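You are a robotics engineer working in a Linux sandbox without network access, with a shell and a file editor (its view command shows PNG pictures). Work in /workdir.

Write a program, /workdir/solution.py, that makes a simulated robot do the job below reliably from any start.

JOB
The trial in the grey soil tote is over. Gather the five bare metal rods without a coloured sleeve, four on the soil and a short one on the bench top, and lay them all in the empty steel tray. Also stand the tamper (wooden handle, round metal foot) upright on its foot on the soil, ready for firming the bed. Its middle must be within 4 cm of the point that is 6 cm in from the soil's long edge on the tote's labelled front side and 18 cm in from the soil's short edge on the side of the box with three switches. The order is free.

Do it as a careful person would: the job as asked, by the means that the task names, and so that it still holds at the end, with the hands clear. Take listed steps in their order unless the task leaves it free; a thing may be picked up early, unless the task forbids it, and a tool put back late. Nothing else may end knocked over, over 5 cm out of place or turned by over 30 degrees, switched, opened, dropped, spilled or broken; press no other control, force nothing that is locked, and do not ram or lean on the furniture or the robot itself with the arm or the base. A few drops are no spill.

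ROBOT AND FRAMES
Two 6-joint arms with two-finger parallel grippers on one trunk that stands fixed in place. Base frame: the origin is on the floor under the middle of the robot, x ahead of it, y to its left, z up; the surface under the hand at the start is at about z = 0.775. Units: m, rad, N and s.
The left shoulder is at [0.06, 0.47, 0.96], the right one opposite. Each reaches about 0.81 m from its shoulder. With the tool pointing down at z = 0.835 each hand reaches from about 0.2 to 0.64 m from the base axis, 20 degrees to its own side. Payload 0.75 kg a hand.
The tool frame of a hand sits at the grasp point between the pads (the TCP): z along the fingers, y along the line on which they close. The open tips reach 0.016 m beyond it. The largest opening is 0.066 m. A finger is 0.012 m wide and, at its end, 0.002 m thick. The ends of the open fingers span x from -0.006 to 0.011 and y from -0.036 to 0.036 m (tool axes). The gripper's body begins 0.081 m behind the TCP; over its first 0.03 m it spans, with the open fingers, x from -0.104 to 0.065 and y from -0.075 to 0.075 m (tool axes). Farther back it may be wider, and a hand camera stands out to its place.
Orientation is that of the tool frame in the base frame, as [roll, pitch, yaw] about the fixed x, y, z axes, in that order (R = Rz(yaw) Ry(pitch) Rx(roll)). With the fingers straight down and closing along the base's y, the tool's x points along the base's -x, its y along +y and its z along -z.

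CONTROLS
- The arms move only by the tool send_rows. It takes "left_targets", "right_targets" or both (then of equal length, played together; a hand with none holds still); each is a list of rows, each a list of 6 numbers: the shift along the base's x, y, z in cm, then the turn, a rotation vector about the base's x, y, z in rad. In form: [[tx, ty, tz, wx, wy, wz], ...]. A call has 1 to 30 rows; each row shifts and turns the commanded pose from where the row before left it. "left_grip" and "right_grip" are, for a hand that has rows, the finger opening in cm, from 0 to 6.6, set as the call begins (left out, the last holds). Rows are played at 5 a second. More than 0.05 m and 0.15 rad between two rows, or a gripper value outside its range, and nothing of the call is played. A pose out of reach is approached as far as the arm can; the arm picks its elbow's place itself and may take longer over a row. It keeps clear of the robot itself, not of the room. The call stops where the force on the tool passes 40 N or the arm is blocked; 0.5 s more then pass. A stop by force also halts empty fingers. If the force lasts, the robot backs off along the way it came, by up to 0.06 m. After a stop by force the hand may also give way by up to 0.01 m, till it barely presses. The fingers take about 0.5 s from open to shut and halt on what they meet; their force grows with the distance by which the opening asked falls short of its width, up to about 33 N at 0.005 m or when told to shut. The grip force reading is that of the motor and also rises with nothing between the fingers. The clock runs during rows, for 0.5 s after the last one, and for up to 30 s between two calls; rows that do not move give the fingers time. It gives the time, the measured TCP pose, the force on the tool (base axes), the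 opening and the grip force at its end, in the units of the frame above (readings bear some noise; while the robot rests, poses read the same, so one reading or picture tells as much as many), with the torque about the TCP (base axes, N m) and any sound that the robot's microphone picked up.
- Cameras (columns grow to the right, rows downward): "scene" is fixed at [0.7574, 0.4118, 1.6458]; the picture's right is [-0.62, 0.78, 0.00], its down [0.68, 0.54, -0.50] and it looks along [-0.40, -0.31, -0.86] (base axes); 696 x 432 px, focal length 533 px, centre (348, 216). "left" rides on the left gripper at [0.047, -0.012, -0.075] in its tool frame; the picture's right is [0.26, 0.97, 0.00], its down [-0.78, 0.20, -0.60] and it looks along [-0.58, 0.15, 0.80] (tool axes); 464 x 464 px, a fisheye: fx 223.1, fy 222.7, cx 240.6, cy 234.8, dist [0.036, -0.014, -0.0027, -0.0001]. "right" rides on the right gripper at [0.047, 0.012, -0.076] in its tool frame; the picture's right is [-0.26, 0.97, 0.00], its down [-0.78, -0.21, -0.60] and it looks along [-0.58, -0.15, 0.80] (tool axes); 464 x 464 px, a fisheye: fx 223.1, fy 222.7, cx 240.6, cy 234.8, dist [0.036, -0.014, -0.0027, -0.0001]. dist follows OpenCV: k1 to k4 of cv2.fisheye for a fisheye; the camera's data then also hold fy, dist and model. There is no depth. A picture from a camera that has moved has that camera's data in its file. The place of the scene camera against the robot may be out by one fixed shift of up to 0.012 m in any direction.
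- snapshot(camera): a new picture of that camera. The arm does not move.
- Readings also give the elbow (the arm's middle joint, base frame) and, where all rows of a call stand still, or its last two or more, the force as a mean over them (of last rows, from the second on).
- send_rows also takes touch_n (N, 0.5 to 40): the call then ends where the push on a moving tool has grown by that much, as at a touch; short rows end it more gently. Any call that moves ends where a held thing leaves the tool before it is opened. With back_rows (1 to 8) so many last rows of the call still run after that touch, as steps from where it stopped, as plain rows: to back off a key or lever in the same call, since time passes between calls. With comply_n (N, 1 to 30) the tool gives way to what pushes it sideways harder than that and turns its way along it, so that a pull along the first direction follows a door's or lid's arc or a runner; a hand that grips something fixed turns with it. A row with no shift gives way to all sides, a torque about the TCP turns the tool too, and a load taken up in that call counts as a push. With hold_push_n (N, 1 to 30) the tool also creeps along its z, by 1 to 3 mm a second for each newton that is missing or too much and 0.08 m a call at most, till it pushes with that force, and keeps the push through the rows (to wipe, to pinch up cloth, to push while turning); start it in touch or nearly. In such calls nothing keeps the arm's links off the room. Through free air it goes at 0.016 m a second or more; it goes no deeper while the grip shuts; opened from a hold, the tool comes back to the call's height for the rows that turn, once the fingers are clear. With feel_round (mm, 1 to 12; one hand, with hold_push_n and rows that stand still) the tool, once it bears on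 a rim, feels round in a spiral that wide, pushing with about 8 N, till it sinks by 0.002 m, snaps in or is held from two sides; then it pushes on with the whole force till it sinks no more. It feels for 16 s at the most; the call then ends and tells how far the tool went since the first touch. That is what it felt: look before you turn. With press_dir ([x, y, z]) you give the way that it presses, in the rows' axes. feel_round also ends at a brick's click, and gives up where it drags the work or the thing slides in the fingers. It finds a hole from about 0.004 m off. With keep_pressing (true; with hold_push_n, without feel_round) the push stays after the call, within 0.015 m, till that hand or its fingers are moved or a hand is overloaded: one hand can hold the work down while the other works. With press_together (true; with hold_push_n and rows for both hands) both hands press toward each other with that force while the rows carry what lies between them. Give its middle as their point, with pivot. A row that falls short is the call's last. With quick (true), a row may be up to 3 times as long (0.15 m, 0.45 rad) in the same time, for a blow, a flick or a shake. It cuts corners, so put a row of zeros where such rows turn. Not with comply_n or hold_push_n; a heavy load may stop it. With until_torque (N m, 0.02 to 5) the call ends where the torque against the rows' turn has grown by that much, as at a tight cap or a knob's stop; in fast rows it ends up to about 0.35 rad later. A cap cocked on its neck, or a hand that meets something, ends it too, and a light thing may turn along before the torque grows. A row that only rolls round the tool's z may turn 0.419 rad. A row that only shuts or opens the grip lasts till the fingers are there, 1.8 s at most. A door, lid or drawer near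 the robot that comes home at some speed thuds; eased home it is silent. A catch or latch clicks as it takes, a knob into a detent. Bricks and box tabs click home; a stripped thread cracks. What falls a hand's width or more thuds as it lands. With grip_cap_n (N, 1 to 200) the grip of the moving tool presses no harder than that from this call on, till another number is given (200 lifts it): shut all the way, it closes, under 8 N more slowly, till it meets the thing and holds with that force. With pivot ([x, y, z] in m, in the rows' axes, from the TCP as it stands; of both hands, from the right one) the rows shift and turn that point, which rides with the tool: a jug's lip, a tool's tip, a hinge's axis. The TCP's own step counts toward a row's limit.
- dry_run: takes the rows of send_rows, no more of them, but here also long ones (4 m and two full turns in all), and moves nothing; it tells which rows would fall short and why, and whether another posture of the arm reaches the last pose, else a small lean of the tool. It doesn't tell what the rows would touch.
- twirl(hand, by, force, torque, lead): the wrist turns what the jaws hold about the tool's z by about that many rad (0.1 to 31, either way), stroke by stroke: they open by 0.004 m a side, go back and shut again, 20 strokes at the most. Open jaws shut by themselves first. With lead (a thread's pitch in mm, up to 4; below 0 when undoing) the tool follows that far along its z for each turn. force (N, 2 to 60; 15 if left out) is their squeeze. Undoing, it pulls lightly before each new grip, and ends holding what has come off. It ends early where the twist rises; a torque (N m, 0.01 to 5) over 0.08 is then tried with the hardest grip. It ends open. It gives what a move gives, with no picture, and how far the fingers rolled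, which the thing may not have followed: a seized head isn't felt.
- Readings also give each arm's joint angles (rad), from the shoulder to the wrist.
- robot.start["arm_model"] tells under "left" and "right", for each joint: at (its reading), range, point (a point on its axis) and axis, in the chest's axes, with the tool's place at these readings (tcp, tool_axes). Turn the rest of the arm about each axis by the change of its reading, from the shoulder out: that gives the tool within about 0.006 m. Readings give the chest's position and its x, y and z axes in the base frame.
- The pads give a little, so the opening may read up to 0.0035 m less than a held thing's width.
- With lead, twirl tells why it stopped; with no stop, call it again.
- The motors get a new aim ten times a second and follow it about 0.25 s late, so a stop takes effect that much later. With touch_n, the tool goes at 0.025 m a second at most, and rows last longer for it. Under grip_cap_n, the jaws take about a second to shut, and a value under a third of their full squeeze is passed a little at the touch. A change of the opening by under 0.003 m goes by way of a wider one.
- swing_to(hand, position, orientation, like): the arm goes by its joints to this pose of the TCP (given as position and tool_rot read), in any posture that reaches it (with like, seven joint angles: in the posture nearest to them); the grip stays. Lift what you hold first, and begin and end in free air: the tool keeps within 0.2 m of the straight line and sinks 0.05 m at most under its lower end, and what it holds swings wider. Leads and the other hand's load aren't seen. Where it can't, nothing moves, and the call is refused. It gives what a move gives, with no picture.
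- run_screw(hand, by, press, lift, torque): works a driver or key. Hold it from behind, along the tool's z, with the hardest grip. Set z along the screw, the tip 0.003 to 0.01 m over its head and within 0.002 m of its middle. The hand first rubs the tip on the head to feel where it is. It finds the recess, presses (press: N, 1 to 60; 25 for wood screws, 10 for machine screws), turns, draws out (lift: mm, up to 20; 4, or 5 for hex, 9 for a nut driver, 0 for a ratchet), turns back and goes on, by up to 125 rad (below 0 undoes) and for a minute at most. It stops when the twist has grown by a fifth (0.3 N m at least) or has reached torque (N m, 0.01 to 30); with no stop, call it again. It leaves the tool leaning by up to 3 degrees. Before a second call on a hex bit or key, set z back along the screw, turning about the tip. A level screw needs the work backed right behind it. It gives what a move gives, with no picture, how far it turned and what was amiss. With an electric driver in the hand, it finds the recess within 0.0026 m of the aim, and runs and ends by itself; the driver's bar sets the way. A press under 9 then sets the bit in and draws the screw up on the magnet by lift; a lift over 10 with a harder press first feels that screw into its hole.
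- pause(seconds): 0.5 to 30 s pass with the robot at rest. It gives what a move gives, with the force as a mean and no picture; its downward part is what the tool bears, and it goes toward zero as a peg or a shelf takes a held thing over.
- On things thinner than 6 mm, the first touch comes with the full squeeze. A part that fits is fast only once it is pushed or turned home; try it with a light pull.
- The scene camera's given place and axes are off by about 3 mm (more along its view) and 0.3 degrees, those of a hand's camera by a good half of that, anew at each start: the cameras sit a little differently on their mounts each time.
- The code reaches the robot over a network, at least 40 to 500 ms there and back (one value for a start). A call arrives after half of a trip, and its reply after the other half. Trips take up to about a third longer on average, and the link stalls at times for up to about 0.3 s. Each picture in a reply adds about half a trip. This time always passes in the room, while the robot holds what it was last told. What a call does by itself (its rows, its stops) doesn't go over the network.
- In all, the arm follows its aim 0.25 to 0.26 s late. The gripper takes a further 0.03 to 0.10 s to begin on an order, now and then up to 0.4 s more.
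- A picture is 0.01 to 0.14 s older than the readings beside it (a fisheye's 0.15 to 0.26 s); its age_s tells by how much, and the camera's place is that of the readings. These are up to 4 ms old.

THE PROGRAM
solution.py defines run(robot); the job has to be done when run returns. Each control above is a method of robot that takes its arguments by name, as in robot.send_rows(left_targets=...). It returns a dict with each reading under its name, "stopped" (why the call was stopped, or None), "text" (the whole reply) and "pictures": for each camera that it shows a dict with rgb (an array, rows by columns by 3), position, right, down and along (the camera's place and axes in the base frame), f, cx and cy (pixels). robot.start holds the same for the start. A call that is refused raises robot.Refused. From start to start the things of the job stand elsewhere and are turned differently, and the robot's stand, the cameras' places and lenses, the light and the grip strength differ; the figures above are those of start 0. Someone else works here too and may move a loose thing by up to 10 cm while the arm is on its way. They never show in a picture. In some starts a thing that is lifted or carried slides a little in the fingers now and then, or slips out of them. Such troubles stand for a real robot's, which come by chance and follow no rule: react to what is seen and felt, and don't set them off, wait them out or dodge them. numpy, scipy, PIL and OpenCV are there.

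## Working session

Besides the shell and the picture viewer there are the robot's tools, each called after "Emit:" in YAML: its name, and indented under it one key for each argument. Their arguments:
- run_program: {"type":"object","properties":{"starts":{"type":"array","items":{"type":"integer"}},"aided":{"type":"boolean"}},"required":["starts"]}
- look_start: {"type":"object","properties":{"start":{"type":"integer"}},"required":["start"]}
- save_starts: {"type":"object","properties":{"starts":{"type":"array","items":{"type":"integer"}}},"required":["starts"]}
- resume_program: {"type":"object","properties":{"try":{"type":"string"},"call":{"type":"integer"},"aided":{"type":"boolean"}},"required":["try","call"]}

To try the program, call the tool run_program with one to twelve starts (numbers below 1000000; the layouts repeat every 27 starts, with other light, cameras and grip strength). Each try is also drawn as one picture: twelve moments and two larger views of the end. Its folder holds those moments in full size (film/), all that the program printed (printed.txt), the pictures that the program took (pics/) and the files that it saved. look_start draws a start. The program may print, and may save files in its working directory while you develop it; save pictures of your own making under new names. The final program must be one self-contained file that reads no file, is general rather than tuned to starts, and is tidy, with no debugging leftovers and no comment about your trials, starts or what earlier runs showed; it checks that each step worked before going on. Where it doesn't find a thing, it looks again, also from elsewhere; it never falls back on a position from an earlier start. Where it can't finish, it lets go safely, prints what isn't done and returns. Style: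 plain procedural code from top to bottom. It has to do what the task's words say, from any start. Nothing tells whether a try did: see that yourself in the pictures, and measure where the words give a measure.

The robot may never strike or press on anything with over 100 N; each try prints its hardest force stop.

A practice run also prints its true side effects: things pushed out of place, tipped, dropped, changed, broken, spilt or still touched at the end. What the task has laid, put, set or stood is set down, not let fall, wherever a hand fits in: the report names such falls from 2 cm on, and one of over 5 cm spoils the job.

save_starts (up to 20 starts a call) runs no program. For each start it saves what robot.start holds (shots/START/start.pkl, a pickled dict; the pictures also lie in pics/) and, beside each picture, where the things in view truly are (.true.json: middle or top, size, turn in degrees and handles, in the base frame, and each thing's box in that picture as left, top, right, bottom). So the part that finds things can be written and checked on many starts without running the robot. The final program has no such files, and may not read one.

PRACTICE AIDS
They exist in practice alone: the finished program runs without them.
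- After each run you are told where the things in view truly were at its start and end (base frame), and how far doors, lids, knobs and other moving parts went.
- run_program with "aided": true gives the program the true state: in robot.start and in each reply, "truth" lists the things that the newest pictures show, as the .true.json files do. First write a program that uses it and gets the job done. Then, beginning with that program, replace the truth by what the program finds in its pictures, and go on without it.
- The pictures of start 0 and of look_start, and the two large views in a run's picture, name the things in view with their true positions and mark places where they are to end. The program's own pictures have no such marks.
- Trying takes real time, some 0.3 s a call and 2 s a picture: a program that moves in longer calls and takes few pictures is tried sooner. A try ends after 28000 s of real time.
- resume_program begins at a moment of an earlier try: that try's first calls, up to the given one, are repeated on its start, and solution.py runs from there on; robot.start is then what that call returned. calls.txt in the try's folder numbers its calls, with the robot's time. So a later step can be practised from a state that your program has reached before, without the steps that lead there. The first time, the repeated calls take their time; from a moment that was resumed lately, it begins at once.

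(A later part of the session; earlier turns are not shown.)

Emit:
run_program:
  starts: [3,6,7,8,9,10,11,12,13,14,15,16]
  aided: true

```text
start 3: the program ran to its end; ended at 324 s after 148 calls; force stops 0; side effects: none; picture: runs/011_start3/film.png
truly, at the start (base frame, m): top metal rod middle [0.672, 0.305, 0.856], turned -87.0 degrees; steel tray top [0.395, 0.267, 0.778], turned 19.0 degrees; thick metal rod middle [0.675, 0.251, 0.857], turned -92.0 degrees; long metal rod middle [0.681, 0.19, 0.858], turned -86.0 degrees; bottom metal rod middle [0.676, 0.157, 0.857], turned -91.0 degrees; short metal rod middle [0.444, -0.017, 0.785], turned -90.0 degrees; soil tamper middle [0.331, -0.06, 0.842], turned -80.0 degrees; near soil patch top [0.655, 0.26, 0.848], turned -90.0 degrees; steel tray middle [0.395, 0.267, 0.787], turned 19.0 degrees
truly, at the end (base frame, m): top metal rod middle [0.29, 0.231, 0.789], turned -164.0 degrees; steel tray top [0.393, 0.27, 0.778], turned 18.0 degrees; thick metal rod middle [0.35, 0.233, 0.791], turned 17.0 degrees; long metal rod middle [0.388, 0.261, 0.791], turned 17.0 degrees; bottom metal rod middle [0.428, 0.279, 0.789], turned 23.0 degrees; short metal rod middle [0.487, 0.292, 0.789], turned -163.0 degrees; soil tamper middle [0.654, 0.255, 0.913], turned -55.0 degrees; near soil patch top [0.655, 0.26, 0.848], turned -90.0 degrees; steel tray middle [0.393, 0.27, 0.787], turned 18.0 degrees
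truly, parts that move: high spot switch turns from -18 (shut) to 18 (open) degrees: 18 at the start, 18 to 18 on the way, 18 at the end; light bar switch turns from -18 (shut) to 18 (open) degrees: 18 at the start, 18 to 18 on the way, 18 at the end
] L0.571 F [ 0  0 -9] g14.6   
          TRUE short metal rod [438. -15. 862. -90.  89.]
  281.9 l n15 [478.5 296.2 940.6] [-72.   -5.4  20.2] L0.472 F [ 5 -2 -8] g14.5   
          TRUE short metal rod [ 487.  292.  929. -163.   90.]
  283.4 l n3 [478.3 303.2 931.5] [-71.7   0.   20.3] L0.453 F [18 -4 -2] g14.5   
          TRUE short metal rod [ 487.  299.  920. -163.   90.]
      look21 off [-11.    6.2  -0.4] twist [-1.6  0.6  0.1] NOT LOCATED
   tray check [ 0.006  0.004 -0.02 ] 0.22
  286.9 l n8 [ 395.4  230.9 1044.4] [-73.1   1.2  -4.9] L0.521 F [-13  11  -8] g14.6   
          TRUE short metal rod [ 406.  234. 1038. -163.   64.]
      reg 24 24 [-2.9  0.9  1.3] [0.6 1.  0.5]
      look22 off [-15.1   8.1   0.1] twist [-0.7  1.4 -0.3] 
   tray [0.381 0.271 0.31 ] 0.48
  291.5 l n11 [474.8 300.5 880.9] [-72.2   0.3  20.2] L0.436 F [ 2 -1  4] g14.6   
          TRUE short metal rod [ 488.  293.  869. -164.   91.]
  293.2 l n5 [475.4 301.1 826. ] [-72.2   0.3  20.2] L0.426 F [ 2 -1  5] g14.6   
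          TRUE short metal rod [ 488.  293.  814. -164.   91.]
  297.1 l n15 [476.3 300.5 800. ] [-72.    0.5  20.6] L0.423 F [-10   1   9] g14.5 HP  
          TRUE short metal rod [ 489.  292.  789. -164.   90.]
  299.3 l n7 [476.5 300.4 799.9] [-72.    0.5  20.6] L0.424 F [-10   2  11] g14.5 HP  
   down [ 0.4 -1.5  3.1  3.6  8.4  9.3]
  301.5 l n2 [476.8 299.2 800.6] [-72.1   0.5  20.8] L0.424 F [ 4 -1  0] g36.5   
  303.5 l n6 [469.2 303.7 854.7] [-72.   -2.1  18.8] L0.433 F [ -1  -1 -10] g36.5   
  304.8 l n2 [469.5 303.7 868.3] [-72.   -2.1  18.8] L0.436 F [  0   0 -10] g36.5   
  307.1 l n8 [ 401.   232.3 1044.8] [-72.8   1.6  -4.5] L0.523 F [-12   9  -8] g66.0   
      reg 65 66 [ 3.  -1.9  1.9] [0.1 0.4 0.2]
      look23 off [-12.6   6.4   1.8] twist [-0.3  1.6 -0.5] 
   tray [0.381 0.27  0.315] 0.74
   tamper [(array([0.521, 0.241, 0.775]), 0.07)]
  313.1 l n13 [ 271.6  579.7 1080.4] [ 0.1 -0.1 -1. ] L0.402 F [ 4  1 -4] g66.0   
   tray [0.381 0.27  0.318] 0.47
   tamper [(array([0.643, 0.258, 0.848]), 0.72), (array([0.567, 0.347, 0.775]), 0.09)]
   rod (701 393 -11 L52 w17 s0.77 ny g0.848)
  318.6 l n13 [ 398.   236.3 1032.5] [-59.7   0.3  -4.8] L0.512 F [-13  10  -8] g66.0   
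      reg 51 51 [ 1.3  0.1 -0.1] [ 0.1 -0.1 -0.1]
      look24 off [-11.2   6.5   1.7] twist [-0.4  1.7 -0.4] 
   tray [0.381 0.27  0.313] 0.73
   tamper [(array([ 0.438, -0.306,  0.775]), 0.1)]
  324.1 l n13 [ 272.5  579.4 1077.4] [-0.4 -0.3 -0.9] L0.399 F [ 2  0 -6] g66.0

start 6: the program ran to its end; ended at 335 s after 138 calls; force stops 1, the hardest at 40 N; side effects: none; picture: runs/011_start6/film.png
truly, at the start (base frame, m): top metal rod middle [0.672, 0.306, 0.856], turned -87.0 degrees; steel tray top [0.39, 0.246, 0.778], turned 170.0 degrees; thick metal rod middle [0.675, 0.251, 0.857], turned -92.0 degrees; long metal rod middle [0.68, 0.19, 0.858], turned -86.0 degrees; bottom metal rod middle [0.676, 0.158, 0.857], turned -91.0 degrees; short metal rod middle [0.444, -0.017, 0.785], turned -90.0 degrees; soil tamper middle [0.304, -0.095, 0.842], turned 76.0 degrees; near soil patch top [0.655, 0.26, 0.848], turned -90.0 degrees; steel tray middle [0.39, 0.246, 0.787], turned 170.0 degrees
truly, at the end (base frame, m): top metal rod middle [0.276, 0.262, 0.789], turned 171.0 degrees; steel tray top [0.38, 0.247, 0.778], turned 170.0 degrees; thick metal rod middle [0.331, 0.258, 0.791], turned -11.0 degrees; long metal rod middle [0.383, 0.246, 0.791], turned -14.0 degrees; bottom metal rod middle [0.433, 0.237, 0.789], turned -9.0 degrees; short metal rod middle [0.445, -0.007, 0.785], turned -91.0 degrees; soil tamper middle [0.652, 0.256, 0.914], turned 113.0 degrees; near soil patch top [0.655, 0.26, 0.848], turned -90.0 degrees; steel tray middle [0.38, 0.247, 0.787], turned 170.0 degrees
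truly, parts that move: high spot switch turns from -18 (shut) to 18 (open) degrees: 18 at the start, 18 to 18 on the way, 18 at the end; light bar switch turns from -18 (shut) to 18 (open) degrees: 18 at the start, 18 to 18 on the way, 18 at the end
2  3 -9] g26.6   
          TRUE short metal rod [445.  -7. 785. -91.  90.]
   lay [ 0.477  0.23   0.797 -1.743  0.     0.353] 0.92
  283.4 l n3 [438.8 -17.9 868.1] [-0.5 -6.9 19.3] L0.573 F [  8 -14  -5] g26.6   
  288.3 l n19 [477.  226.5 939.6] [-100.2   -5.1   21.3] L0.509 F [-6  1 -7] g26.6   
  289.9 l n3 [478.7 230.3 927.6] [-100.1   -0.2   20.4] L0.492 F [21 -6  1] g26.6   
      look18 off [-1.3 10.2  0.5] twist [-0.2  2.3  3. ] NOT LOCATED
   tray check [ 0.007  0.032 -0.005] 0.21
  294.4 l n9 [ 371.6  205.4 1028.7] [-101.3    0.    -6.4] L0.501 F [  0   1 -10] g26.6   
      reg 46 50 [-3.4 -5.5 -1.4] [-2.8  2.8 -0.9]
      look19 off [-9.2  0.8  1. ] twist [ 2.  -0.9  4.1] 
   tray [ 0.378  0.246 -0.17 ] 0.65
  299.3 l n10 [473.1 229.7 895.6] [-99.    1.5  20.9] L0.471 F [-6  1  4] g26.6   
  300.9 l n3 [475.3 229.8 873.8] [-99.6  -0.3  20.5] L0.475 F [-16   6   1] g26.6   
  302.7 l n4 [477.5 229.4 831.5] [-99.9   0.2  20.4] L0.468 F [ 4 -2  6] g26.6   
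  307.1 l n17 [478.9 229.7 795.3] [-99.8   0.7  20.6] L0.464 F [-1  3 12] g27.1 HP  
   down [ 2.6 -0.2 -1.5 -1.  12.6  7.4]
  308.7 l n2 [480.  228.9 795.7] [-99.6   1.   20.8] L0.465 F [ 4  0 11] g47.7   
          TRUE long metal rod [384. 246. 791. -13.  88.]
  311.0 l n6 [470.4 233.7 849.3] [-99.7  -2.   19.8] L0.470 F [ -2   1 -10] g49.2   
          TRUE steel tray [380. 247. 787. 170.   0.]
  312.5 l n2 [472.5 232.4 863.9] [-99.5  -2.   19.6] L0.475 F [ -2   2 -10] g49.2   
  315.1 l n8 [ 378.4  201.5 1037.3] [-101.1    0.4   -6.1] L0.509 F [ 5 -4 -4] g65.9   
      reg 139 140 [5.8 1.8 0.9] [-0.2  0.9  0.1]
      look20 off [-4.6  2.3  2. ] twist [ 2.9 -1.2  4.1] 
   tray [ 0.374  0.246 -0.178] 0.69
   tamper [(array([0.509, 0.295, 0.775]), 0.09)]
   rod (441 -10 0 L116 w13 s0.97 yy g0.775)
  322.3 l n17 [ 267.3  582.1 1091.2] [0.1 2.  0.4] L0.403 F [ -4  -3 -10] g65.9   
   tray [ 0.375  0.246 -0.172] 0.76
   tamper [(array([0.648, 0.255, 0.848]), 0.66), (array([0.501, 0.305, 0.775]), 0.08)]
   rod (440 -6 -0 L112 w12 s0.96 yy g0.775)
  328.6 l n13 [ 383.9  286.5 1030.7] [75.   1.  -4.6] L0.469 F [-12   6  -4] g65.9   
      reg 5 11 [1.2 0.6 1. ] [ 0.2 -0.4 -0.1]
      look21 off [-4.6  2.3  2. ] twist [ 2.9 -1.2  4.1] NOT LOCATED
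   tray [ 0.407  0.253 -0.182] 0.56
   tamper [(array([0.516, 0.16 , 0.775]), 0.09)]
   rod (280 519 91 L124 w17 s0.97 nn g0.775)
   rod (286 126 91 L80 w17 s0.53 nn g0.775)
  334.6 l n13 [ 276.3  577.9 1076.9] [ 0.2 -1.6 -2. ] L0.404 F [ 3  1 -6] g65.9

start 7: the program ran to its end; ended at 253 s after 131 calls; force stops 0; side effects: none; picture: runs/011_start7/film.png
truly, at the start (base frame, m): top metal rod middle [0.622, 0.306, 0.856], turned -87.0 degrees; steel tray top [0.416, 0.216, 0.778], turned 95.0 degrees; thick metal rod middle [0.625, 0.251, 0.857], turned -92.0 degrees; long metal rod middle [0.63, 0.19, 0.858], turned -86.0 degrees; bottom metal rod middle [0.626, 0.158, 0.857], turned -91.0 degrees; short metal rod middle [0.394, -0.017, 0.785], turned -90.0 degrees; soil tamper middle [0.276, -0.104, 0.842], turned 161.0 degrees; near soil patch top [0.605, 0.26, 0.848], turned -90.0 degrees; steel tray middle [0.416, 0.216, 0.787], turned 95.0 degrees
truly, at the end (base frame, m): top metal rod middle [0.407, 0.324, 0.789], turned -82.0 degrees; steel tray top [0.414, 0.209, 0.778], turned 95.0 degrees; thick metal rod middle [0.41, 0.274, 0.791], turned -84.0 degrees; long metal rod middle [0.418, 0.219, 0.791], turned -84.0 degrees; bottom metal rod middle [0.422, 0.188, 0.789], turned -60.0 degrees; short metal rod middle [0.424, 0.117, 0.789], turned -84.0 degrees; soil tamper middle [0.612, 0.259, 0.914], turned -151.0 degrees; near soil patch top [0.605, 0.26, 0.848], turned -90.0 degrees
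truly, parts that move: high spot switch turns from -18 (shut) to 18 (open) degrees: 18 at the start, 18 to 18 on the way, 18 at the end; light bar switch turns from -18 (shut) to 18 (open) degrees: 18 at the start, 18 to 18 on the way, 18 at the end
5 819. ] [-0.  -2.5  6.9] L0.569 F [-2  4 -9] g14.7   
          TRUE short metal rod [389.  -9. 814. -90.  88.]
   lay [0.427 0.12  0.795 0.096 0.    0.15 ] 0.84
  216.5 l n4 [397.2 -11.4 865.3] [-0.1 -5.5  6.9] L0.570 F [ 2 -4 -7] g14.7   
          TRUE short metal rod [389. -14. 860. -90.  89.]
  218.7 l n8 [430.9 113.3 937.7] [ 5.3 -1.2  8.8] L0.523 F [ 15 -18  -1] g14.7   
          TRUE short metal rod [422. 109. 930. -85.  90.]
      reg 40 40 [-0.8 -2.9  1.1] [-0.3  0.5 -0.1]
      look18 off [ 4.3  6.8 -5.2] twist [ 0.3  2.5 -3.4] 
   tray check [ 0.001 -0.    -0.003] 0.47
  221.9 l n8 [426.6 121.9 844.9] [ 5.2 -1.7  9.8] L0.484 F [ 2 -3  5] g14.7   
          TRUE short metal rod [420. 123. 837. -84.  92.]
  223.2 l n3 [425.5 125.2 821.4] [5.7 0.9 8.5] L0.488 F [-11  14   1] g14.7   
          TRUE short metal rod [419. 127. 814. -83.  90.]
  224.2 l n2 [429.  119.6 825.2] [5.9 0.2 8.6] L0.493 F [-13  15   0] g14.7   
          TRUE short metal rod [422. 121. 818. -83.  90.]
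  227.8 l n15 [431.  115.3 796.4] [ 5.4 -0.9  9.1] L0.490 F [ 0 -1 13] g14.7 HP  
          TRUE short metal rod [425. 117. 789. -84.  90.]
   down [  3.6  -4.5   1.   -1.8 -15.    8.5]
  229.1 l n2 [431.1 115.9 793.5] [ 5.4 -0.6  9. ] L0.490 F [ 0  0 11] g36.2   
          TRUE bottom metal rod [423. 188. 789. -42.  88.]
  230.9 l n6 [426.3 121.1 845.7] [5.5 1.6 7.2] L0.500 F [-2  2 -9] g36.8   
          TRUE bottom metal rod [422. 188. 789. -60.  88.]
  232.2 l n3 [427.6 120.2 875.5] [5.5 1.7 7.2] L0.507 F [-1  3 -9] g36.8   
  234.4 l n8 [ 461.9  206.8 1048.8] [ 6.1 -1.6 -4.7] L0.566 F [ 7 -5  6] g65.6   
  235.6 l n3 [ 460.2  212.1 1025.1] [ 5.6  0.  -6.3] L0.557 F [11 -6  3] g65.6   
      reg 159 169 [-0.8 -2.1  6.1] [-0.8  0.2 -1.1]
      look19 off [3.6 2.7 0.5] twist [ 1.1  2.7 -2.2] 
   tray [ 0.418  0.21  -1.477] 0.88
   tamper [(array([0.358, 0.081, 0.775]), 0.08)]
  241.6 l n15 [ 271.5  582.7 1087.3] [ 0.1 -1.6  0.1] L0.398 F [7 4 1] g65.6   
   tray [ 0.419  0.209 -1.475] 0.58
   tamper [(array([0.614, 0.261, 0.848]), 0.72), (array([0.352, 0.096, 0.775]), 0.07)]
   rod (666 393 -9 L52 w17 s0.66 ny g0.848)
  247.0 l n15 [ 456.2  211.  1029.9] [-0.2  1.1 -4.9] L0.552 F [-19  13 -10] g65.6   
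      reg 155 171 [ 1.1 -0.2 -0.5] [-0.1  0.1  0.1]
      look20 off [ 4.5  2.4 -0.1] twist [ 1.2  2.9 -2.3] 
   tray [ 0.418  0.209 -1.472] 0.92
   tamper [(array([0.358, 0.081, 0.775]), 0.08)]
  252.5 l n14 [ 272.7  578.5 1080.3] [-0.1 -1.3 -0.8] L0.393 F [8 3 2] g65.6

start 8: the program crashed; ended at 247 s after 121 calls; force stops 5, the hardest at 40 N; side effects: tamper tipped; tamper was dropped, not set down; soil tamper was let fall 18 cm into its place; picture: runs/011_start8/film.png
truly, at the start (base frame, m): top metal rod middle [0.622, 0.255, 0.856], turned -87.0 degrees; steel tray top [0.406, 0.184, 0.778], turned -96.0 degrees; thick metal rod middle [0.625, 0.201, 0.857], turned -92.0 degrees; long metal rod middle [0.63, 0.14, 0.858], turned -86.0 degrees; bottom metal rod middle [0.626, 0.107, 0.857], turned -91.0 degrees; short metal rod middle [0.394, -0.067, 0.785], turned -90.0 degrees; soil tamper middle [0.305, -0.183, 0.842], turned 15.0 degrees; near soil patch top [0.605, 0.21, 0.848], turned -90.0 degrees; steel tray middle [0.406, 0.184, 0.787], turned -96.0 degrees
truly, at the end (base frame, m): top metal rod middle [0.413, 0.295, 0.789], turned -91.0 degrees; steel tray top [0.404, 0.172, 0.778], turned -95.0 degrees; thick metal rod middle [0.412, 0.237, 0.791], turned -96.0 degrees; long metal rod middle [0.409, 0.193, 0.791], turned -96.0 degrees; bottom metal rod middle [0.4, 0.138, 0.789], turned -94.0 degrees; short metal rod middle [0.394, -0.067, 0.785], turned -90.0 degrees; soil tamper middle [0.4, -0.289, 0.801], turned 30.0 degrees; near soil patch top [0.605, 0.21, 0.848], turned -90.0 degrees; steel tray middle [0.404, 0.172, 0.787], turned -95.0 degrees
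truly, parts that move: high spot switch turns from -18 (shut) to 18 (open) degrees: 18 at the start, 18 to 18 on the way, 18 at the end; light bar switch turns from -18 (shut) to 18 (open) degrees: 18 at the start, 18 to 18 on the way, 18 at the end
40 N (the readings are from after the stop); the commanded pose is now the measured one 
          TRUE soil tamper [ 325. -176.  979.   15.   17.]
  221.0 l n4 [ 319.9 -198.8 1008. ] [-71.3  21.1  49.4] L0.585 F [-6 19 -4] g25.7  stopped in row 4 (left hand): the force on the tool passed its limit at 40 N (the readings are from after the stop); the commanded pose is now the measured one 
          TRUE soil tamper [ 329. -179.  980.   14.   22.]
  222.4 l n4 [ 322.2 -200.2 1015.2] [-71.8  25.4  50.6] L0.584 F [0 2 0] g25.7  stopped in row 4 (left hand): the force on the tool passed its limit at 40 N (the readings are from after the stop); the commanded pose is now the measured one 
          TRUE soil tamper [ 333. -180.  988.   14.   27.]
  229.1 l n34 [ 271.   541.6 1091.4] [-3.1 -1.5  2.7] L0.400 F [ -9  -5 -10] g65.7   ['heard: thud']
          TRUE soil tamper [ 400. -289.  801.   30.   99.]
  230.5 l n34 [ 269.6  578.6 1093.7] [0.4 0.2 1.1] L0.412 F [ -9  -6 -10] g65.7   
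   tray [0.4   0.165 1.482] 0.86
   tamper [(array([0.822, 0.186, 0.848]), 0.04), (array([ 0.494, -0.331,  0.775]), 0.09)]
   rod (662 -154 -175 L56 w17 s0.76 yn g0.848)
   rod (388 -78 1 L112 w12 s0.98 yy g0.775)
  236.9 l n21 [ 440.2  168.2 1028.9] [ 0.5  0.6 -5.9] L0.571 F [-21  15 -11] g65.7   
      reg 113 118 [ 2.4  5.1 -3.3] [-1.4  0.1 -0.4]
      look17 off [-7.5 -8.9  3.8] twist [ 1.2 -1.7 -0.5] 
   tray [0.399 0.166 1.485] 0.54
   tamper [(array([0.318, 0.048, 0.775]), 0.07)]
   rod (391 -77 0 L112 w12 s0.96 ny g0.775)
  245.7 l n34 [390.6 -66.6 918.1] [-174.5   15.5  -13.9] L0.570 F [-10  18   0] g65.7   
  247.1 l n34 [390.  -73.1 884.4] [-179.1   11.9  -15.5] L0.575 F [-13  24  -1] g65.7   
      reg 54 57 [-2.5 -1.6  1.7] [-2.7 -2.  -0. ]
      look18 off [ -7.2 -14.2   6.1] twist [-1.5  0.2 -0.8] 
   again []
Traceback (most recent call last):
  File "solution.py", line 1083, in run
    worked = move_rod(robot, arm, world, rods[0])
  File "solution.py", line 999, in move_rod
    lay, cost = plan_lay(arm, world, held)
                ~~~~~~~~^^^^^^^^^^^^^^^^^^
  File "solution.py", line 795, in plan_lay
    lines = rod_lines(middles, yaw, held['length'])
                                    ~~~~^^^^^^^^^^
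TypeError: 'NoneType' object is not subscriptable

start 9: the program ran to its end; ended at 285 s after 144 calls; force stops 1, the hardest at 40 N; side effects: none; picture: runs/011_start9/film.png
truly, at the start (base frame, m): top metal rod middle [0.622, 0.306, 0.856], turned -87.0 degrees; steel tray top [0.37, 0.229, 0.778], turned -75.0 degrees; thick metal rod middle [0.625, 0.251, 0.857], turned -92.0 degrees; long metal rod middle [0.63, 0.19, 0.858], turned -86.0 degrees; bottom metal rod middle [0.626, 0.158, 0.857], turned -91.0 degrees; short metal rod middle [0.394, -0.017, 0.785], turned -90.0 degrees; soil tamper middle [0.303, -0.141, 0.842], turned -105.0 degrees; near soil patch top [0.605, 0.26, 0.848], turned -90.0 degrees; steel tray middle [0.37, 0.229, 0.787], turned -75.0 degrees
truly, at the end (base frame, m): top metal rod middle [0.337, 0.349, 0.789], turned -70.0 degrees; steel tray top [0.371, 0.227, 0.778], turned -75.0 degrees; thick metal rod middle [0.355, 0.297, 0.791], turned -74.0 degrees; long metal rod middle [0.374, 0.249, 0.791], turned 109.0 degrees; bottom metal rod middle [0.388, 0.2, 0.789], turned -73.0 degrees; short metal rod middle [0.4, 0.14, 0.789], turned -74.0 degrees; soil tamper middle [0.612, 0.271, 0.914], turned -57.0 degrees; near soil patch top [0.605, 0.26, 0.848], turned -90.0 degrees
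truly, parts that move: high spot switch turns from -18 (shut) to 18 (open) degrees: 18 at the start, 18 to 18 on the way, 18 at the end; light bar switch turns from -18 (shut) to 18 (open) degrees: 18 at the start, 18 to 18 on the way, 18 at the end
5] 0.85
  247.4 l n4 [394.4 -11.9 881.5] [ 0.8 -6.4 13.5] L0.573 F [  8 -13  -6] g14.5   
          TRUE short metal rod [393. -19. 871. -90.  89.]
  249.8 l n9 [400.3 141.5 939.3] [13.9 -0.9 15.2] L0.494 F [ 12 -15  -2] g14.5   
          TRUE short metal rod [398. 132. 926. -77.  90.]
      reg 14 15 [-2.7 -1.7 -0.2] [-0.5  0.7 -0.2]
      look19 off [-18.1   4.    3.2] twist [ 1.6 -0.1 -0.7] 
   tray check [0.005 0.001 0.012] 0.39
  253.1 l n8 [395.7 144.5 846.4] [15.2 -1.8 15.6] L0.463 F [ 1 -1  5] g14.6   
          TRUE short metal rod [397. 137. 833. -74.  92.]
  254.3 l n3 [393.  147.4 823.2] [14.7  0.6 14.5] L0.465 F [-10   9   3] g14.6   
          TRUE short metal rod [394. 141. 810. -75.  91.]
  255.3 l n2 [395.9 144.4 825. ] [14.3  0.1 14.4] L0.467 F [-12  11   3] g14.6   
          TRUE short metal rod [397. 138. 812. -75.  91.]
  259.0 l n15 [400.4 140.1 801.3] [14.3 -1.1 14.8] L0.467 F [ 0 -1 11] g14.6 HP  
          TRUE short metal rod [402. 133. 789. -75.  90.]
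  261.0 l n7 [400.4 140.  801.3] [14.3 -1.1 14.8] L0.467 F [0 0 9] g14.6 HP  
   down [  4.1  -4.6   5.1  -5.5 -19.8   3.8]
  262.2 l n2 [400.5 139.  801. ] [14.2 -1.4 14.9] L0.467 F [ 4 -6 10] g36.2   
          TRUE thick metal rod [356. 297. 791. -74.  88.]
          TRUE short metal rod [400. 140. 789. -74.  90.]
          TRUE steel tray [371. 226. 787. -75.   0.]
  264.1 l n6 [396.2 146.  853.4] [14.3  1.5 13.5] L0.476 F [ 2  0 -9] g36.8   
          TRUE top metal rod [337. 349. 789. -70.  88.]
  265.1 l n2 [396.3 146.1 867.5] [14.3  1.6 13.5] L0.479 F [ 1 -1 -9] g36.8   
  267.4 l n8 [ 413.8  233.  1034.1] [15.6 -0.3 -6.1] L0.534 F [ 0 -1 -7] g65.7   
      reg 95 98 [6.7 7.4 5.2] [-3.1  0.6 -2.2]
      look20 off [-11.5   5.8   6.9] twist [4.1 1.3 1.7] 
   tray [ 0.367  0.234 -1.31 ] 0.8
   tamper [(array([0.329, 0.096, 0.775]), 0.08)]
  272.8 l n13 [ 271.3  583.6 1095.2] [-0.5 -2.7  0.1] L0.407 F [ 6  1 -3] g65.7   
  273.8 l n2 [ 269.3  580.3 1083.9] [-0.1 -0.1  0.3] L0.393 F [10  6  7] g65.7   
   tray [ 0.367  0.236 -1.31 ] 0.5
   tamper [(array([0.608, 0.282, 0.848]), 0.71), (array([0.534, 0.435, 0.775]), 0.16)]
  279.0 l n13 [ 404.9  237.2 1026.6] [-0.3  1.3 -4.7] L0.519 F [-14  11  -6] g65.7   
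      reg 105 111 [ 2.4  1.8 -2.9] [-0.3  0.   0.3]
      look21 off [-9.2  7.4  4. ] twist [4.5 1.3 1.4] 
   tray [ 0.367  0.236 -1.307] 0.82
   tamper [(array([0.405, 0.375, 0.775]), 0.09)]
  284.6 l n13 [ 271.7  578.1 1076.6] [ 0.2 -0.8 -1. ] L0.392 F [11  3  6] g65.7

start 10: the program crashed; ended at 257 s after 132 calls; force stops 5, the hardest at 40 N; side effects: tamper tipped; tamper was dropped, not set down; soil tamper was let fall 17 cm into its place; picture: runs/011_start10/film.png
truly, at the start (base frame, m): top metal rod middle [0.622, 0.255, 0.856], turned -87.0 degrees; steel tray top [0.343, 0.174, 0.778], turned -7.0 degrees; thick metal rod middle [0.625, 0.201, 0.857], turned -92.0 degrees; long metal rod middle [0.63, 0.14, 0.858], turned -86.0 degrees; bottom metal rod middle [0.626, 0.107, 0.857], turned -91.0 degrees; short metal rod middle [0.394, -0.064, 0.785], turned -90.0 degrees; soil tamper middle [0.374, -0.17, 0.842], turned 180.0 degrees; near soil patch top [0.605, 0.21, 0.848], turned -90.0 degrees; steel tray middle [0.343, 0.174, 0.787], turned -7.0 degrees
truly, at the end (base frame, m): top metal rod middle [0.21, 0.177, 0.789], turned 67.0 degrees; steel tray top [0.337, 0.176, 0.778], turned -7.0 degrees; thick metal rod middle [0.255, 0.173, 0.791], turned 1.0 degrees; long metal rod middle [0.333, 0.177, 0.791], turned -9.0 degrees; bottom metal rod middle [0.385, 0.169, 0.789], turned -8.0 degrees; short metal rod middle [0.394, -0.064, 0.785], turned -90.0 degrees; soil tamper middle [0.27, -0.327, 0.801], turned -179.0 degrees; near soil patch top [0.605, 0.21, 0.848], turned -90.0 degrees; steel tray middle [0.337, 0.176, 0.787], turned -7.0 degrees
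truly, parts that move: high spot switch turns from -18 (shut) to 18 (open) degrees: 18 at the start, 18 to 18 on the way, 18 at the end; light bar switch turns from -18 (shut) to 18 (open) degrees: 18 at the start, 18 to 18 on the way, 18 at the end
.9 1003. ] [-67.8 -17.1  39.7] L0.594 F [-13  32 -10] g28.7  stopped in row 4 (left hand): the force on the tool passed its limit at 40 N (the readings are from after the stop); the commanded pose is now the measured one 
          TRUE soil tamper [ 285. -185.  972. -177.   17.]
  236.8 l n4 [ 296.2 -187.3  998.4] [-66.9 -22.3  41.2] L0.588 F [-12  28  -7] g28.5  stopped in row 4 (left hand): the force on the tool passed its limit at 40 N (the readings are from after the stop); the commanded pose is now the measured one 
          TRUE soil tamper [ 280. -191.  968. -177.   22.]
  238.2 l n4 [ 295.6 -190.3 1015.7] [-67.1 -26.7  43.2] L0.588 F [-12  26  -7] g28.5  stopped in row 4 (left hand): the force on the tool passed its limit at 40 N (the readings are from after the stop); the commanded pose is now the measured one 
          TRUE soil tamper [ 278. -195.  986. -177.   26.]
  244.8 l n33 [ 268.5  558.9 1092. ] [-2.2 -1.7  0.9] L0.400 F [-8 -6 -8] g65.7   ['heard: thud']
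          TRUE soil tamper [ 270. -327.  801. -179.   99.]
  246.1 l n33 [ 267.5  577.  1092.6] [-0.7 -1.1  0.7] L0.404 F [-7 -6 -7] g65.7   
   tray [ 0.337  0.183 -0.117] 0.8
   tamper [(array([0.79 , 0.147, 0.848]), 0.06), (array([0.457, 0.245, 0.775]), 0.08)]
   rod (394 -58 179 L110 w12 s0.92 yy g0.775)
   rod (253 -261 5 L62 w14 s0.79 ny g0.775)
   rod (258 -291 -81 L72 w11 s0.73 yn g0.775)
  251.6 l n17 [ 348.7  227.7 1031. ] [74.4  1.6 -4.6] L0.463 F [-10  10  -5] g65.7   
      look21 off [ 3.7  1.3 -2.7] twist [-0.9  1.6  7.1] NOT LOCATED
   tray [ 0.327  0.156 -0.122] 0.52
   tamper [(array([0.458, 0.211, 0.775]), 0.08)]
  257.2 l n17 [392.1 -59.6 888.8] [-1.1 -8.4 22.5] L0.569 F [ 2 -4  7] g65.7   
      reg 61 64 [ 1.1  0.4 -0.9] [ 0.1 -2.5  1.1]
      look22 off [ 7.   3.2 -0.4] twist [-1.2 -1.1  6.5] 
   again []
Traceback (most recent call last):
  File "solution.py", line 1083, in run
    worked = move_rod(robot, arm, world, rods[0])
  File "solution.py", line 999, in move_rod
    lay, cost = plan_lay(arm, world, held)
                ~~~~~~~~^^^^^^^^^^^^^^^^^^
  File "solution.py", line 795, in plan_lay
    lines = rod_lines(middles, yaw, held['length'])
                                    ~~~~^^^^^^^^^^
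TypeError: 'NoneType' object is not subscriptable

start 11: the program ran to its end; ended at 414 s after 192 calls; force stops 2, the hardest at 40 N; side effects: none; picture: runs/011_start11/film.png
truly, at the start (base frame, m): top metal rod middle [0.622, 0.255, 0.856], turned -87.0 degrees; steel tray top [0.325, 0.285, 0.778], turned 101.0 degrees; thick metal rod middle [0.625, 0.201, 0.857], turned -92.0 degrees; long metal rod middle [0.63, 0.14, 0.858], turned -86.0 degrees; bottom metal rod middle [0.626, 0.107, 0.857], turned -91.0 degrees; short metal rod middle [0.394, -0.067, 0.785], turned -90.0 degrees; soil tamper middle [0.39, -0.13, 0.842], turned -1.0 degrees; near soil patch top [0.605, 0.21, 0.848], turned -90.0 degrees; steel tray middle [0.325, 0.285, 0.787], turned 101.0 degrees
truly, at the end (base frame, m): top metal rod middle [0.321, 0.379, 0.789], turned 103.0 degrees; steel tray top [0.328, 0.286, 0.778], turned 100.0 degrees; thick metal rod middle [0.328, 0.302, 0.791], turned -78.0 degrees; long metal rod middle [0.343, 0.329, 0.791], turned 102.0 degrees; bottom metal rod middle [0.357, 0.235, 0.789], turned 102.0 degrees; short metal rod middle [0.352, 0.19, 0.789], turned -78.0 degrees; soil tamper middle [0.605, 0.207, 0.914], turned 43.0 degrees; near soil patch top [0.605, 0.21, 0.848], turned -90.0 degrees; steel tray middle [0.328, 0.286, 0.787], turned 100.0 degrees
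truly, parts that move: high spot switch turns from -18 (shut) to 18 (open) degrees: 18 at the start, 18 to 18 on the way, 18 at the end; light bar switch turns from -18 (shut) to 18 (open) degrees: 18 at the start, 18 to 18 on the way, 18 at the end
he stop); the commanded pose is now the measured one 
   down [-1.4 -2.5  4.9 -3.6 -3.2  3.3] [1.3 2.5]
  374.4 l n2 [389.4 -82.3 801. ] [ -1.1 -10.4  23.2] L0.570 F [0 1 0] g14.5   
          TRUE short metal rod [394. -70. 785. -90.  90.]
  376.3 l n6 [387.3 -78.2 837.4] [-0.6 -8.6 22.2] L0.575 F [-1  1 -9] g14.5   
          TRUE short metal rod [391. -66. 821. -90.  89.]
   lay [0.343 0.181 0.797 0.186 0.    0.404] 0.89
  378.1 l n4 [391.1 -82.8 886.7] [ -0.6 -11.9  25.1] L0.574 F [ 14 -31  -2] g14.5   
          TRUE short metal rod [396. -71. 870. -90.  92.]
  381.3 l n13 [344.1 175.8 947.8] [ 9.8 -1.4 24. ] L0.395 F [  9 -15  -4] g14.5   
          TRUE short metal rod [344. 188. 930. -79.  91.]
  382.6 l n3 [341.7 180.9 940.8] [10.9 -1.3 23.6] L0.390 F [ 1 -4  7] g14.5   
          TRUE short metal rod [341. 193. 923. -78.  91.]
      reg 38 40 [-0.8  4.1 -1.2] [0.9 0.4 0.8]
      look26 off [-6.8  5.3  0.5] twist [-1.8  4.7  0.4] 
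   tray check [-0.001 -0.002 -0.008] 0.49
  386.0 l n8 [344.4 181.  829. ] [11.2  0.1 23.5] L0.367 F [ 2 -3  6] g14.5   
          TRUE short metal rod [349. 191. 814. -77.  92.]
  389.9 l n16 [345.4 180.3 802.4] [11.  -0.2 24. ] L0.364 F [ 0  1 10] g14.5 HP  
          TRUE short metal rod [352. 191. 789. -77.  90.]
  391.9 l n7 [345.5 180.2 802.4] [10.8 -0.2 24. ] L0.364 F [ 0  0 12] g14.5 HP  
   down [ 2.1 -0.3  5.4  3.5 -4.1 14.9]
  393.2 l n2 [344.1 180.3 800.2] [10.9 -0.3 23.7] L0.364 F [ 1 -2  5] g36.6   
  395.1 l n6 [339.1 185.8 861.2] [10.8  2.2 22.4] L0.373 F [  0   1 -11] g36.6   
  396.1 l n2 [339.2 185.7 875.9] [10.9  2.2 22.4] L0.376 F [  1   1 -11] g36.6   
  398.4 l n8 [ 368.5  279.9 1037.5] [11.7 -1.  -5.8] L0.460 F [-5  3 -8] g65.5   
      reg 6 10 [-1.3 -0.7  0.5] [-0.2  0.3 -0.7]
      look27 off [-6.8  5.3  0.5] twist [-1.8  4.7  0.4] NOT LOCATED
   tray [ 0.319  0.308 -1.363] 0.63
   tamper [(array([0.275, 0.175, 0.775]), 0.08)]
  403.8 l n12 [ 269.4  579.6 1085.6] [-0.1 -1.8 -0.2] L0.399 F [ 0 -3 -7] g65.5   
   tray [ 0.321  0.276 -1.393] 0.59
   tamper [(array([0.599, 0.197, 0.848]), 0.75), (array([0.522, 0.108, 0.775]), 0.19)]
  409.0 l n12 [ 359.6  277.8 1030.8] [-0.1  1.  -4.8] L0.453 F [-12   9  -7] g65.5   
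      reg 3 11 [ 0.5  1.6 -0.7] [ 0.6 -0.2  0. ]
      look28 off [-6.8  5.3  0.5] twist [-1.8  4.7  0.4] NOT LOCATED
   tray [ 0.322  0.312 -1.37 ] 0.66
   tamper [(array([0.279, 0.177, 0.775]), 0.08)]
  413.9 l n12 [ 269.7  577.9 1078.1] [ 0.2 -0.8 -0.9] L0.393 F [-3 -4 -9] g65.5

start 12: the program ran to its end; ended at 293 s after 142 calls; force stops 1, the hardest at 40 N; side effects: none; picture: runs/011_start12/film.png
truly, at the start (base frame, m): top metal rod middle [0.622, 0.256, 0.856], turned -87.0 degrees; steel tray top [0.379, 0.192, 0.778], turned 92.0 degrees; thick metal rod middle [0.625, 0.201, 0.857], turned -92.0 degrees; long metal rod middle [0.63, 0.14, 0.858], turned -86.0 degrees; bottom metal rod middle [0.626, 0.108, 0.857], turned -91.0 degrees; short metal rod middle [0.394, -0.067, 0.785], turned -90.0 degrees; soil tamper middle [0.397, -0.137, 0.842], turned -85.0 degrees; near soil patch top [0.605, 0.21, 0.848], turned -90.0 degrees; steel tray middle [0.379, 0.192, 0.787], turned 92.0 degrees
truly, at the end (base frame, m): top metal rod middle [0.369, 0.301, 0.789], turned -121.0 degrees; steel tray top [0.377, 0.206, 0.778], turned 92.0 degrees; thick metal rod middle [0.377, 0.25, 0.791], turned 94.0 degrees; long metal rod middle [0.378, 0.206, 0.791], turned -89.0 degrees; bottom metal rod middle [0.381, 0.165, 0.789], turned -88.0 degrees; short metal rod middle [0.381, 0.095, 0.789], turned -88.0 degrees; soil tamper middle [0.605, 0.214, 0.914], turned -59.0 degrees; near soil patch top [0.605, 0.21, 0.848], turned -90.0 degrees
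truly, parts that move: high spot switch turns from -18 (shut) to 18 (open) degrees: 18 at the start, 18 to 18 on the way, 18 at the end; light bar switch turns from -18 (shut) to 18 (open) degrees: 18 at the start, 18 to 18 on the way, 18 at the end
8] g14.5   
          TRUE short metal rod [392. -68. 869. -90.  89.]
  256.6 l n9 [377.7  92.6 946.7] [ 2.4 -9.9 23.4] L0.460 F [ 10 -17   0] g14.5   
          TRUE short metal rod [383.  89. 935. -87.  90.]
  257.9 l n3 [374.4 101.3 931.7] [ 2.3 -8.8 23.4] L0.449 F [  8 -14   1] g14.5   
          TRUE short metal rod [380.  98. 920. -88.  90.]
      reg 47 48 [-0.9  1.7  2. ] [-0.1 -0.   0.1]
      look18 off [-13.2   1.1   3.4] twist [ 0.2 -0.  -3.4] 
   tray check [-0.001 -0.001 -0.008] 0.44
  261.0 l n7 [376.5  99.9 842.5] [ 3.  -9.7 24.3] L0.428 F [ 3 -3  5] g14.5   
          TRUE short metal rod [383.  95. 829. -87.  91.]
  262.2 l n2 [373.  100.9 826.8] [ 2.8 -8.7 23.1] L0.428 F [-5  7  2] g14.5   
          TRUE short metal rod [379.  96. 813. -87.  90.]
  265.8 l n15 [375.2  97.6 802.9] [ 2.5 -9.2 23.8] L0.427 F [ 0 -1 11] g14.5 HP  
          TRUE short metal rod [382.  93. 789. -87.  90.]
  267.9 l n7 [375.2  97.5 802.9] [ 2.5 -9.2 23.8] L0.427 F [ 1  0 12] g14.5 HP  
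   down [  0.9  -1.6   4.2  -3.6 -11.2  10.9]
  269.2 l n2 [374.1  94.5 804.3] [ 1.7 -9.5 24.1] L0.427 F [ 0 -3 10] g35.9   
          TRUE top metal rod [ 369.  300.  789. -105.   88.]
          TRUE long metal rod [378. 206. 791. -88.  88.]
          TRUE bottom metal rod [381. 165. 789. -87.  88.]
          TRUE steel tray [377. 205. 787.  92.   0.]
  271.1 l n6 [367.4 103.7 856.8] [ 2.4 -6.9 22. ] L0.433 F [ -2   2 -10] g36.5   
          TRUE top metal rod [ 369.  301.  789. -121.   88.]
  272.2 l n2 [368.  103.8 872.6] [ 2.5 -6.8 22. ] L0.437 F [ -2   2 -10] g36.5   
  274.5 l n8 [ 409.9  198.9 1045.1] [ 3.5 -1.7 -4.8] L0.542 F [-17  11  -9] g65.4   
  275.6 l n2 [ 408.2  203.4 1032.4] [ 2.6 -0.2 -5.7] L0.537 F [ 6 -3  7] g65.4   
      reg 138 145 [0.2 2.5 0.7] [-0.4 -0.2 -0.4]
      look19 off [-12.6   2.9   4.1] twist [ 0.5 -0.2 -3. ] 
   tray [0.364 0.208 1.605] 0.6
   tamper [(array([0.284, 0.333, 0.775]), 0.07)]
  281.5 l n14 [ 272.8  581.  1076.2] [-0.1 -1.  -1.3] L0.403 F [ 0 -1 -9] g65.4   
   tray [0.362 0.21  1.615] 0.75
   tamper [(array([0.593, 0.221, 0.848]), 0.65), (array([0.427, 0.104, 0.775]), 0.07)]
  287.1 l n14 [ 399.4  209.9 1033.7] [-0.2  1.4 -4.7] L0.530 F [-15  12  -9] g65.4   
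      reg 137 147 [ 0.1  0.2 -0.5] [-0.1 -0.1  0. ]
      look20 off [-12.4   3.    3.7] twist [ 0.6 -0.3 -3. ] 
   tray [0.364 0.208 1.603] 0.59
   tamper [(array([0.285, 0.333, 0.775]), 0.07)]
  293.1 l n14 [ 271.2  580.4 1077.6] [-0.2 -1.3 -0.6] L0.402 F [7 3 2] g65.4

start 13: the program ran to its end; ended at 532 s after 220 calls; force stops 1, the hardest at 40 N; side effects: none; picture: runs/011_start13/film.png
truly, at the start (base frame, m): top metal rod middle [0.622, 0.256, 0.856], turned -87.0 degrees; steel tray top [0.366, 0.283, 0.778], turned -58.0 degrees; thick metal rod middle [0.625, 0.201, 0.857], turned -92.0 degrees; long metal rod middle [0.63, 0.14, 0.858], turned -86.0 degrees; bottom metal rod middle [0.626, 0.108, 0.857], turned -91.0 degrees; short metal rod middle [0.394, -0.067, 0.785], turned -90.0 degrees; soil tamper middle [0.356, 0.018, 0.843], turned -74.0 degrees; near soil patch top [0.605, 0.21, 0.848], turned -90.0 degrees; steel tray middle [0.366, 0.283, 0.787], turned -58.0 degrees
truly, at the end (base frame, m): top metal rod middle [0.319, 0.348, 0.789], turned -123.0 degrees; steel tray top [0.366, 0.285, 0.778], turned -57.0 degrees; thick metal rod middle [0.347, 0.318, 0.791], turned -59.0 degrees; long metal rod middle [0.32, 0.387, 0.791], turned 125.0 degrees; bottom metal rod middle [0.38, 0.27, 0.789], turned -54.0 degrees; short metal rod middle [0.396, -0.078, 0.785], turned -90.0 degrees; soil tamper middle [0.61, 0.211, 0.915], turned -33.0 degrees; near soil patch top [0.605, 0.21, 0.848], turned -90.0 degrees; steel tray middle [0.366, 0.285, 0.787], turned -57.0 degrees
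truly, parts that move: high spot switch turns from -18 (shut) to 18 (open) degrees: 18 at the start, 18 to 18 on the way, 18 at the end; light bar switch turns from -18 (shut) to 18 (open) degrees: 18 at the start, 18 to 18 on the way, 18 at the end
[  1.1  -3.1   7.8  -0.8  16.7 -12.2] [-1.2  3.2]
  480.2 l n6 [377.9 -78.5 821.3] [-179.    10.3  -18.2] L0.566 F [ 12 -24  -6] g28.7   
  481.9 l n5 [383.3 -88.3 871.2] [-179.9   13.4  -20.2] L0.570 F [  7 -13  -4] g28.7   
  488.3 l n28 [ 274.1  572.5 1113.8] [ 0.2  2.9 -2.2] L0.421 F [-7 -4 -8] g65.5   
  489.6 l n3 [ 271.7  582.7 1081.7] [ 0.6 -0.  -0.9] L0.397 F [9 3 8] g65.5   
   tray [ 0.356  0.281 -0.982] 0.68
   tamper [(array([0.604, 0.206, 0.848]), 0.76), (array([0.358, 0.132, 0.775]), 0.08)]
   rod (385 -91 2 L112 w12 s0.97 yy g0.775)
  494.7 l n11 [ 388.7  303.  1027.4] [30.5  0.9 -4.8] L0.466 F [-14   8  -8] g65.5   
      reg 95 101 [-3.7  5.7 -2. ] [-1.4 -0.2 -1.9]
      look30 off [-10.8  -6.3   7.1] twist [ 3.8  1.6 -1. ] 
   tray [ 0.359  0.28  -1.002] 0.56
   tamper [(array([0.366, 0.136, 0.775]), 0.07)]
  504.1 l n33 [386.  -77.8 885.7] [-172.9   17.4  -11.4] L0.568 F [-16  24  -1] g65.5   
  505.4 l n33 [386.6 -88.4 882.7] [-177.4   16.8  -13.2] L0.576 F [-16  27  -2] g65.5   
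      reg 83 93 [ 3.  -2.8  2.7] [-4.6  2.3 -0. ]
      look31 off [-10.7 -15.1  14.2] twist [-0.5 -0.6 -2.8] 
   again ['(417 -90 1 L54 w11 s0.72 ny g0.775)']
   grasp [ 0.397 -0.089  0.796  0.019 -0.27   0.3  ] 0.59 (387 -91 1 L115 w11 s0.97 ny g0.775)
  513.5 l n43 [393.9 -90.7 854.3] [-44.9   1.4  21.2] L0.582 F [-10  18   1] g28.7   
  516.8 l n43 [396.7 -89.9 842.3] [  0.9 -13.4  16.2] L0.582 F [ 1 -3  3] g28.7   
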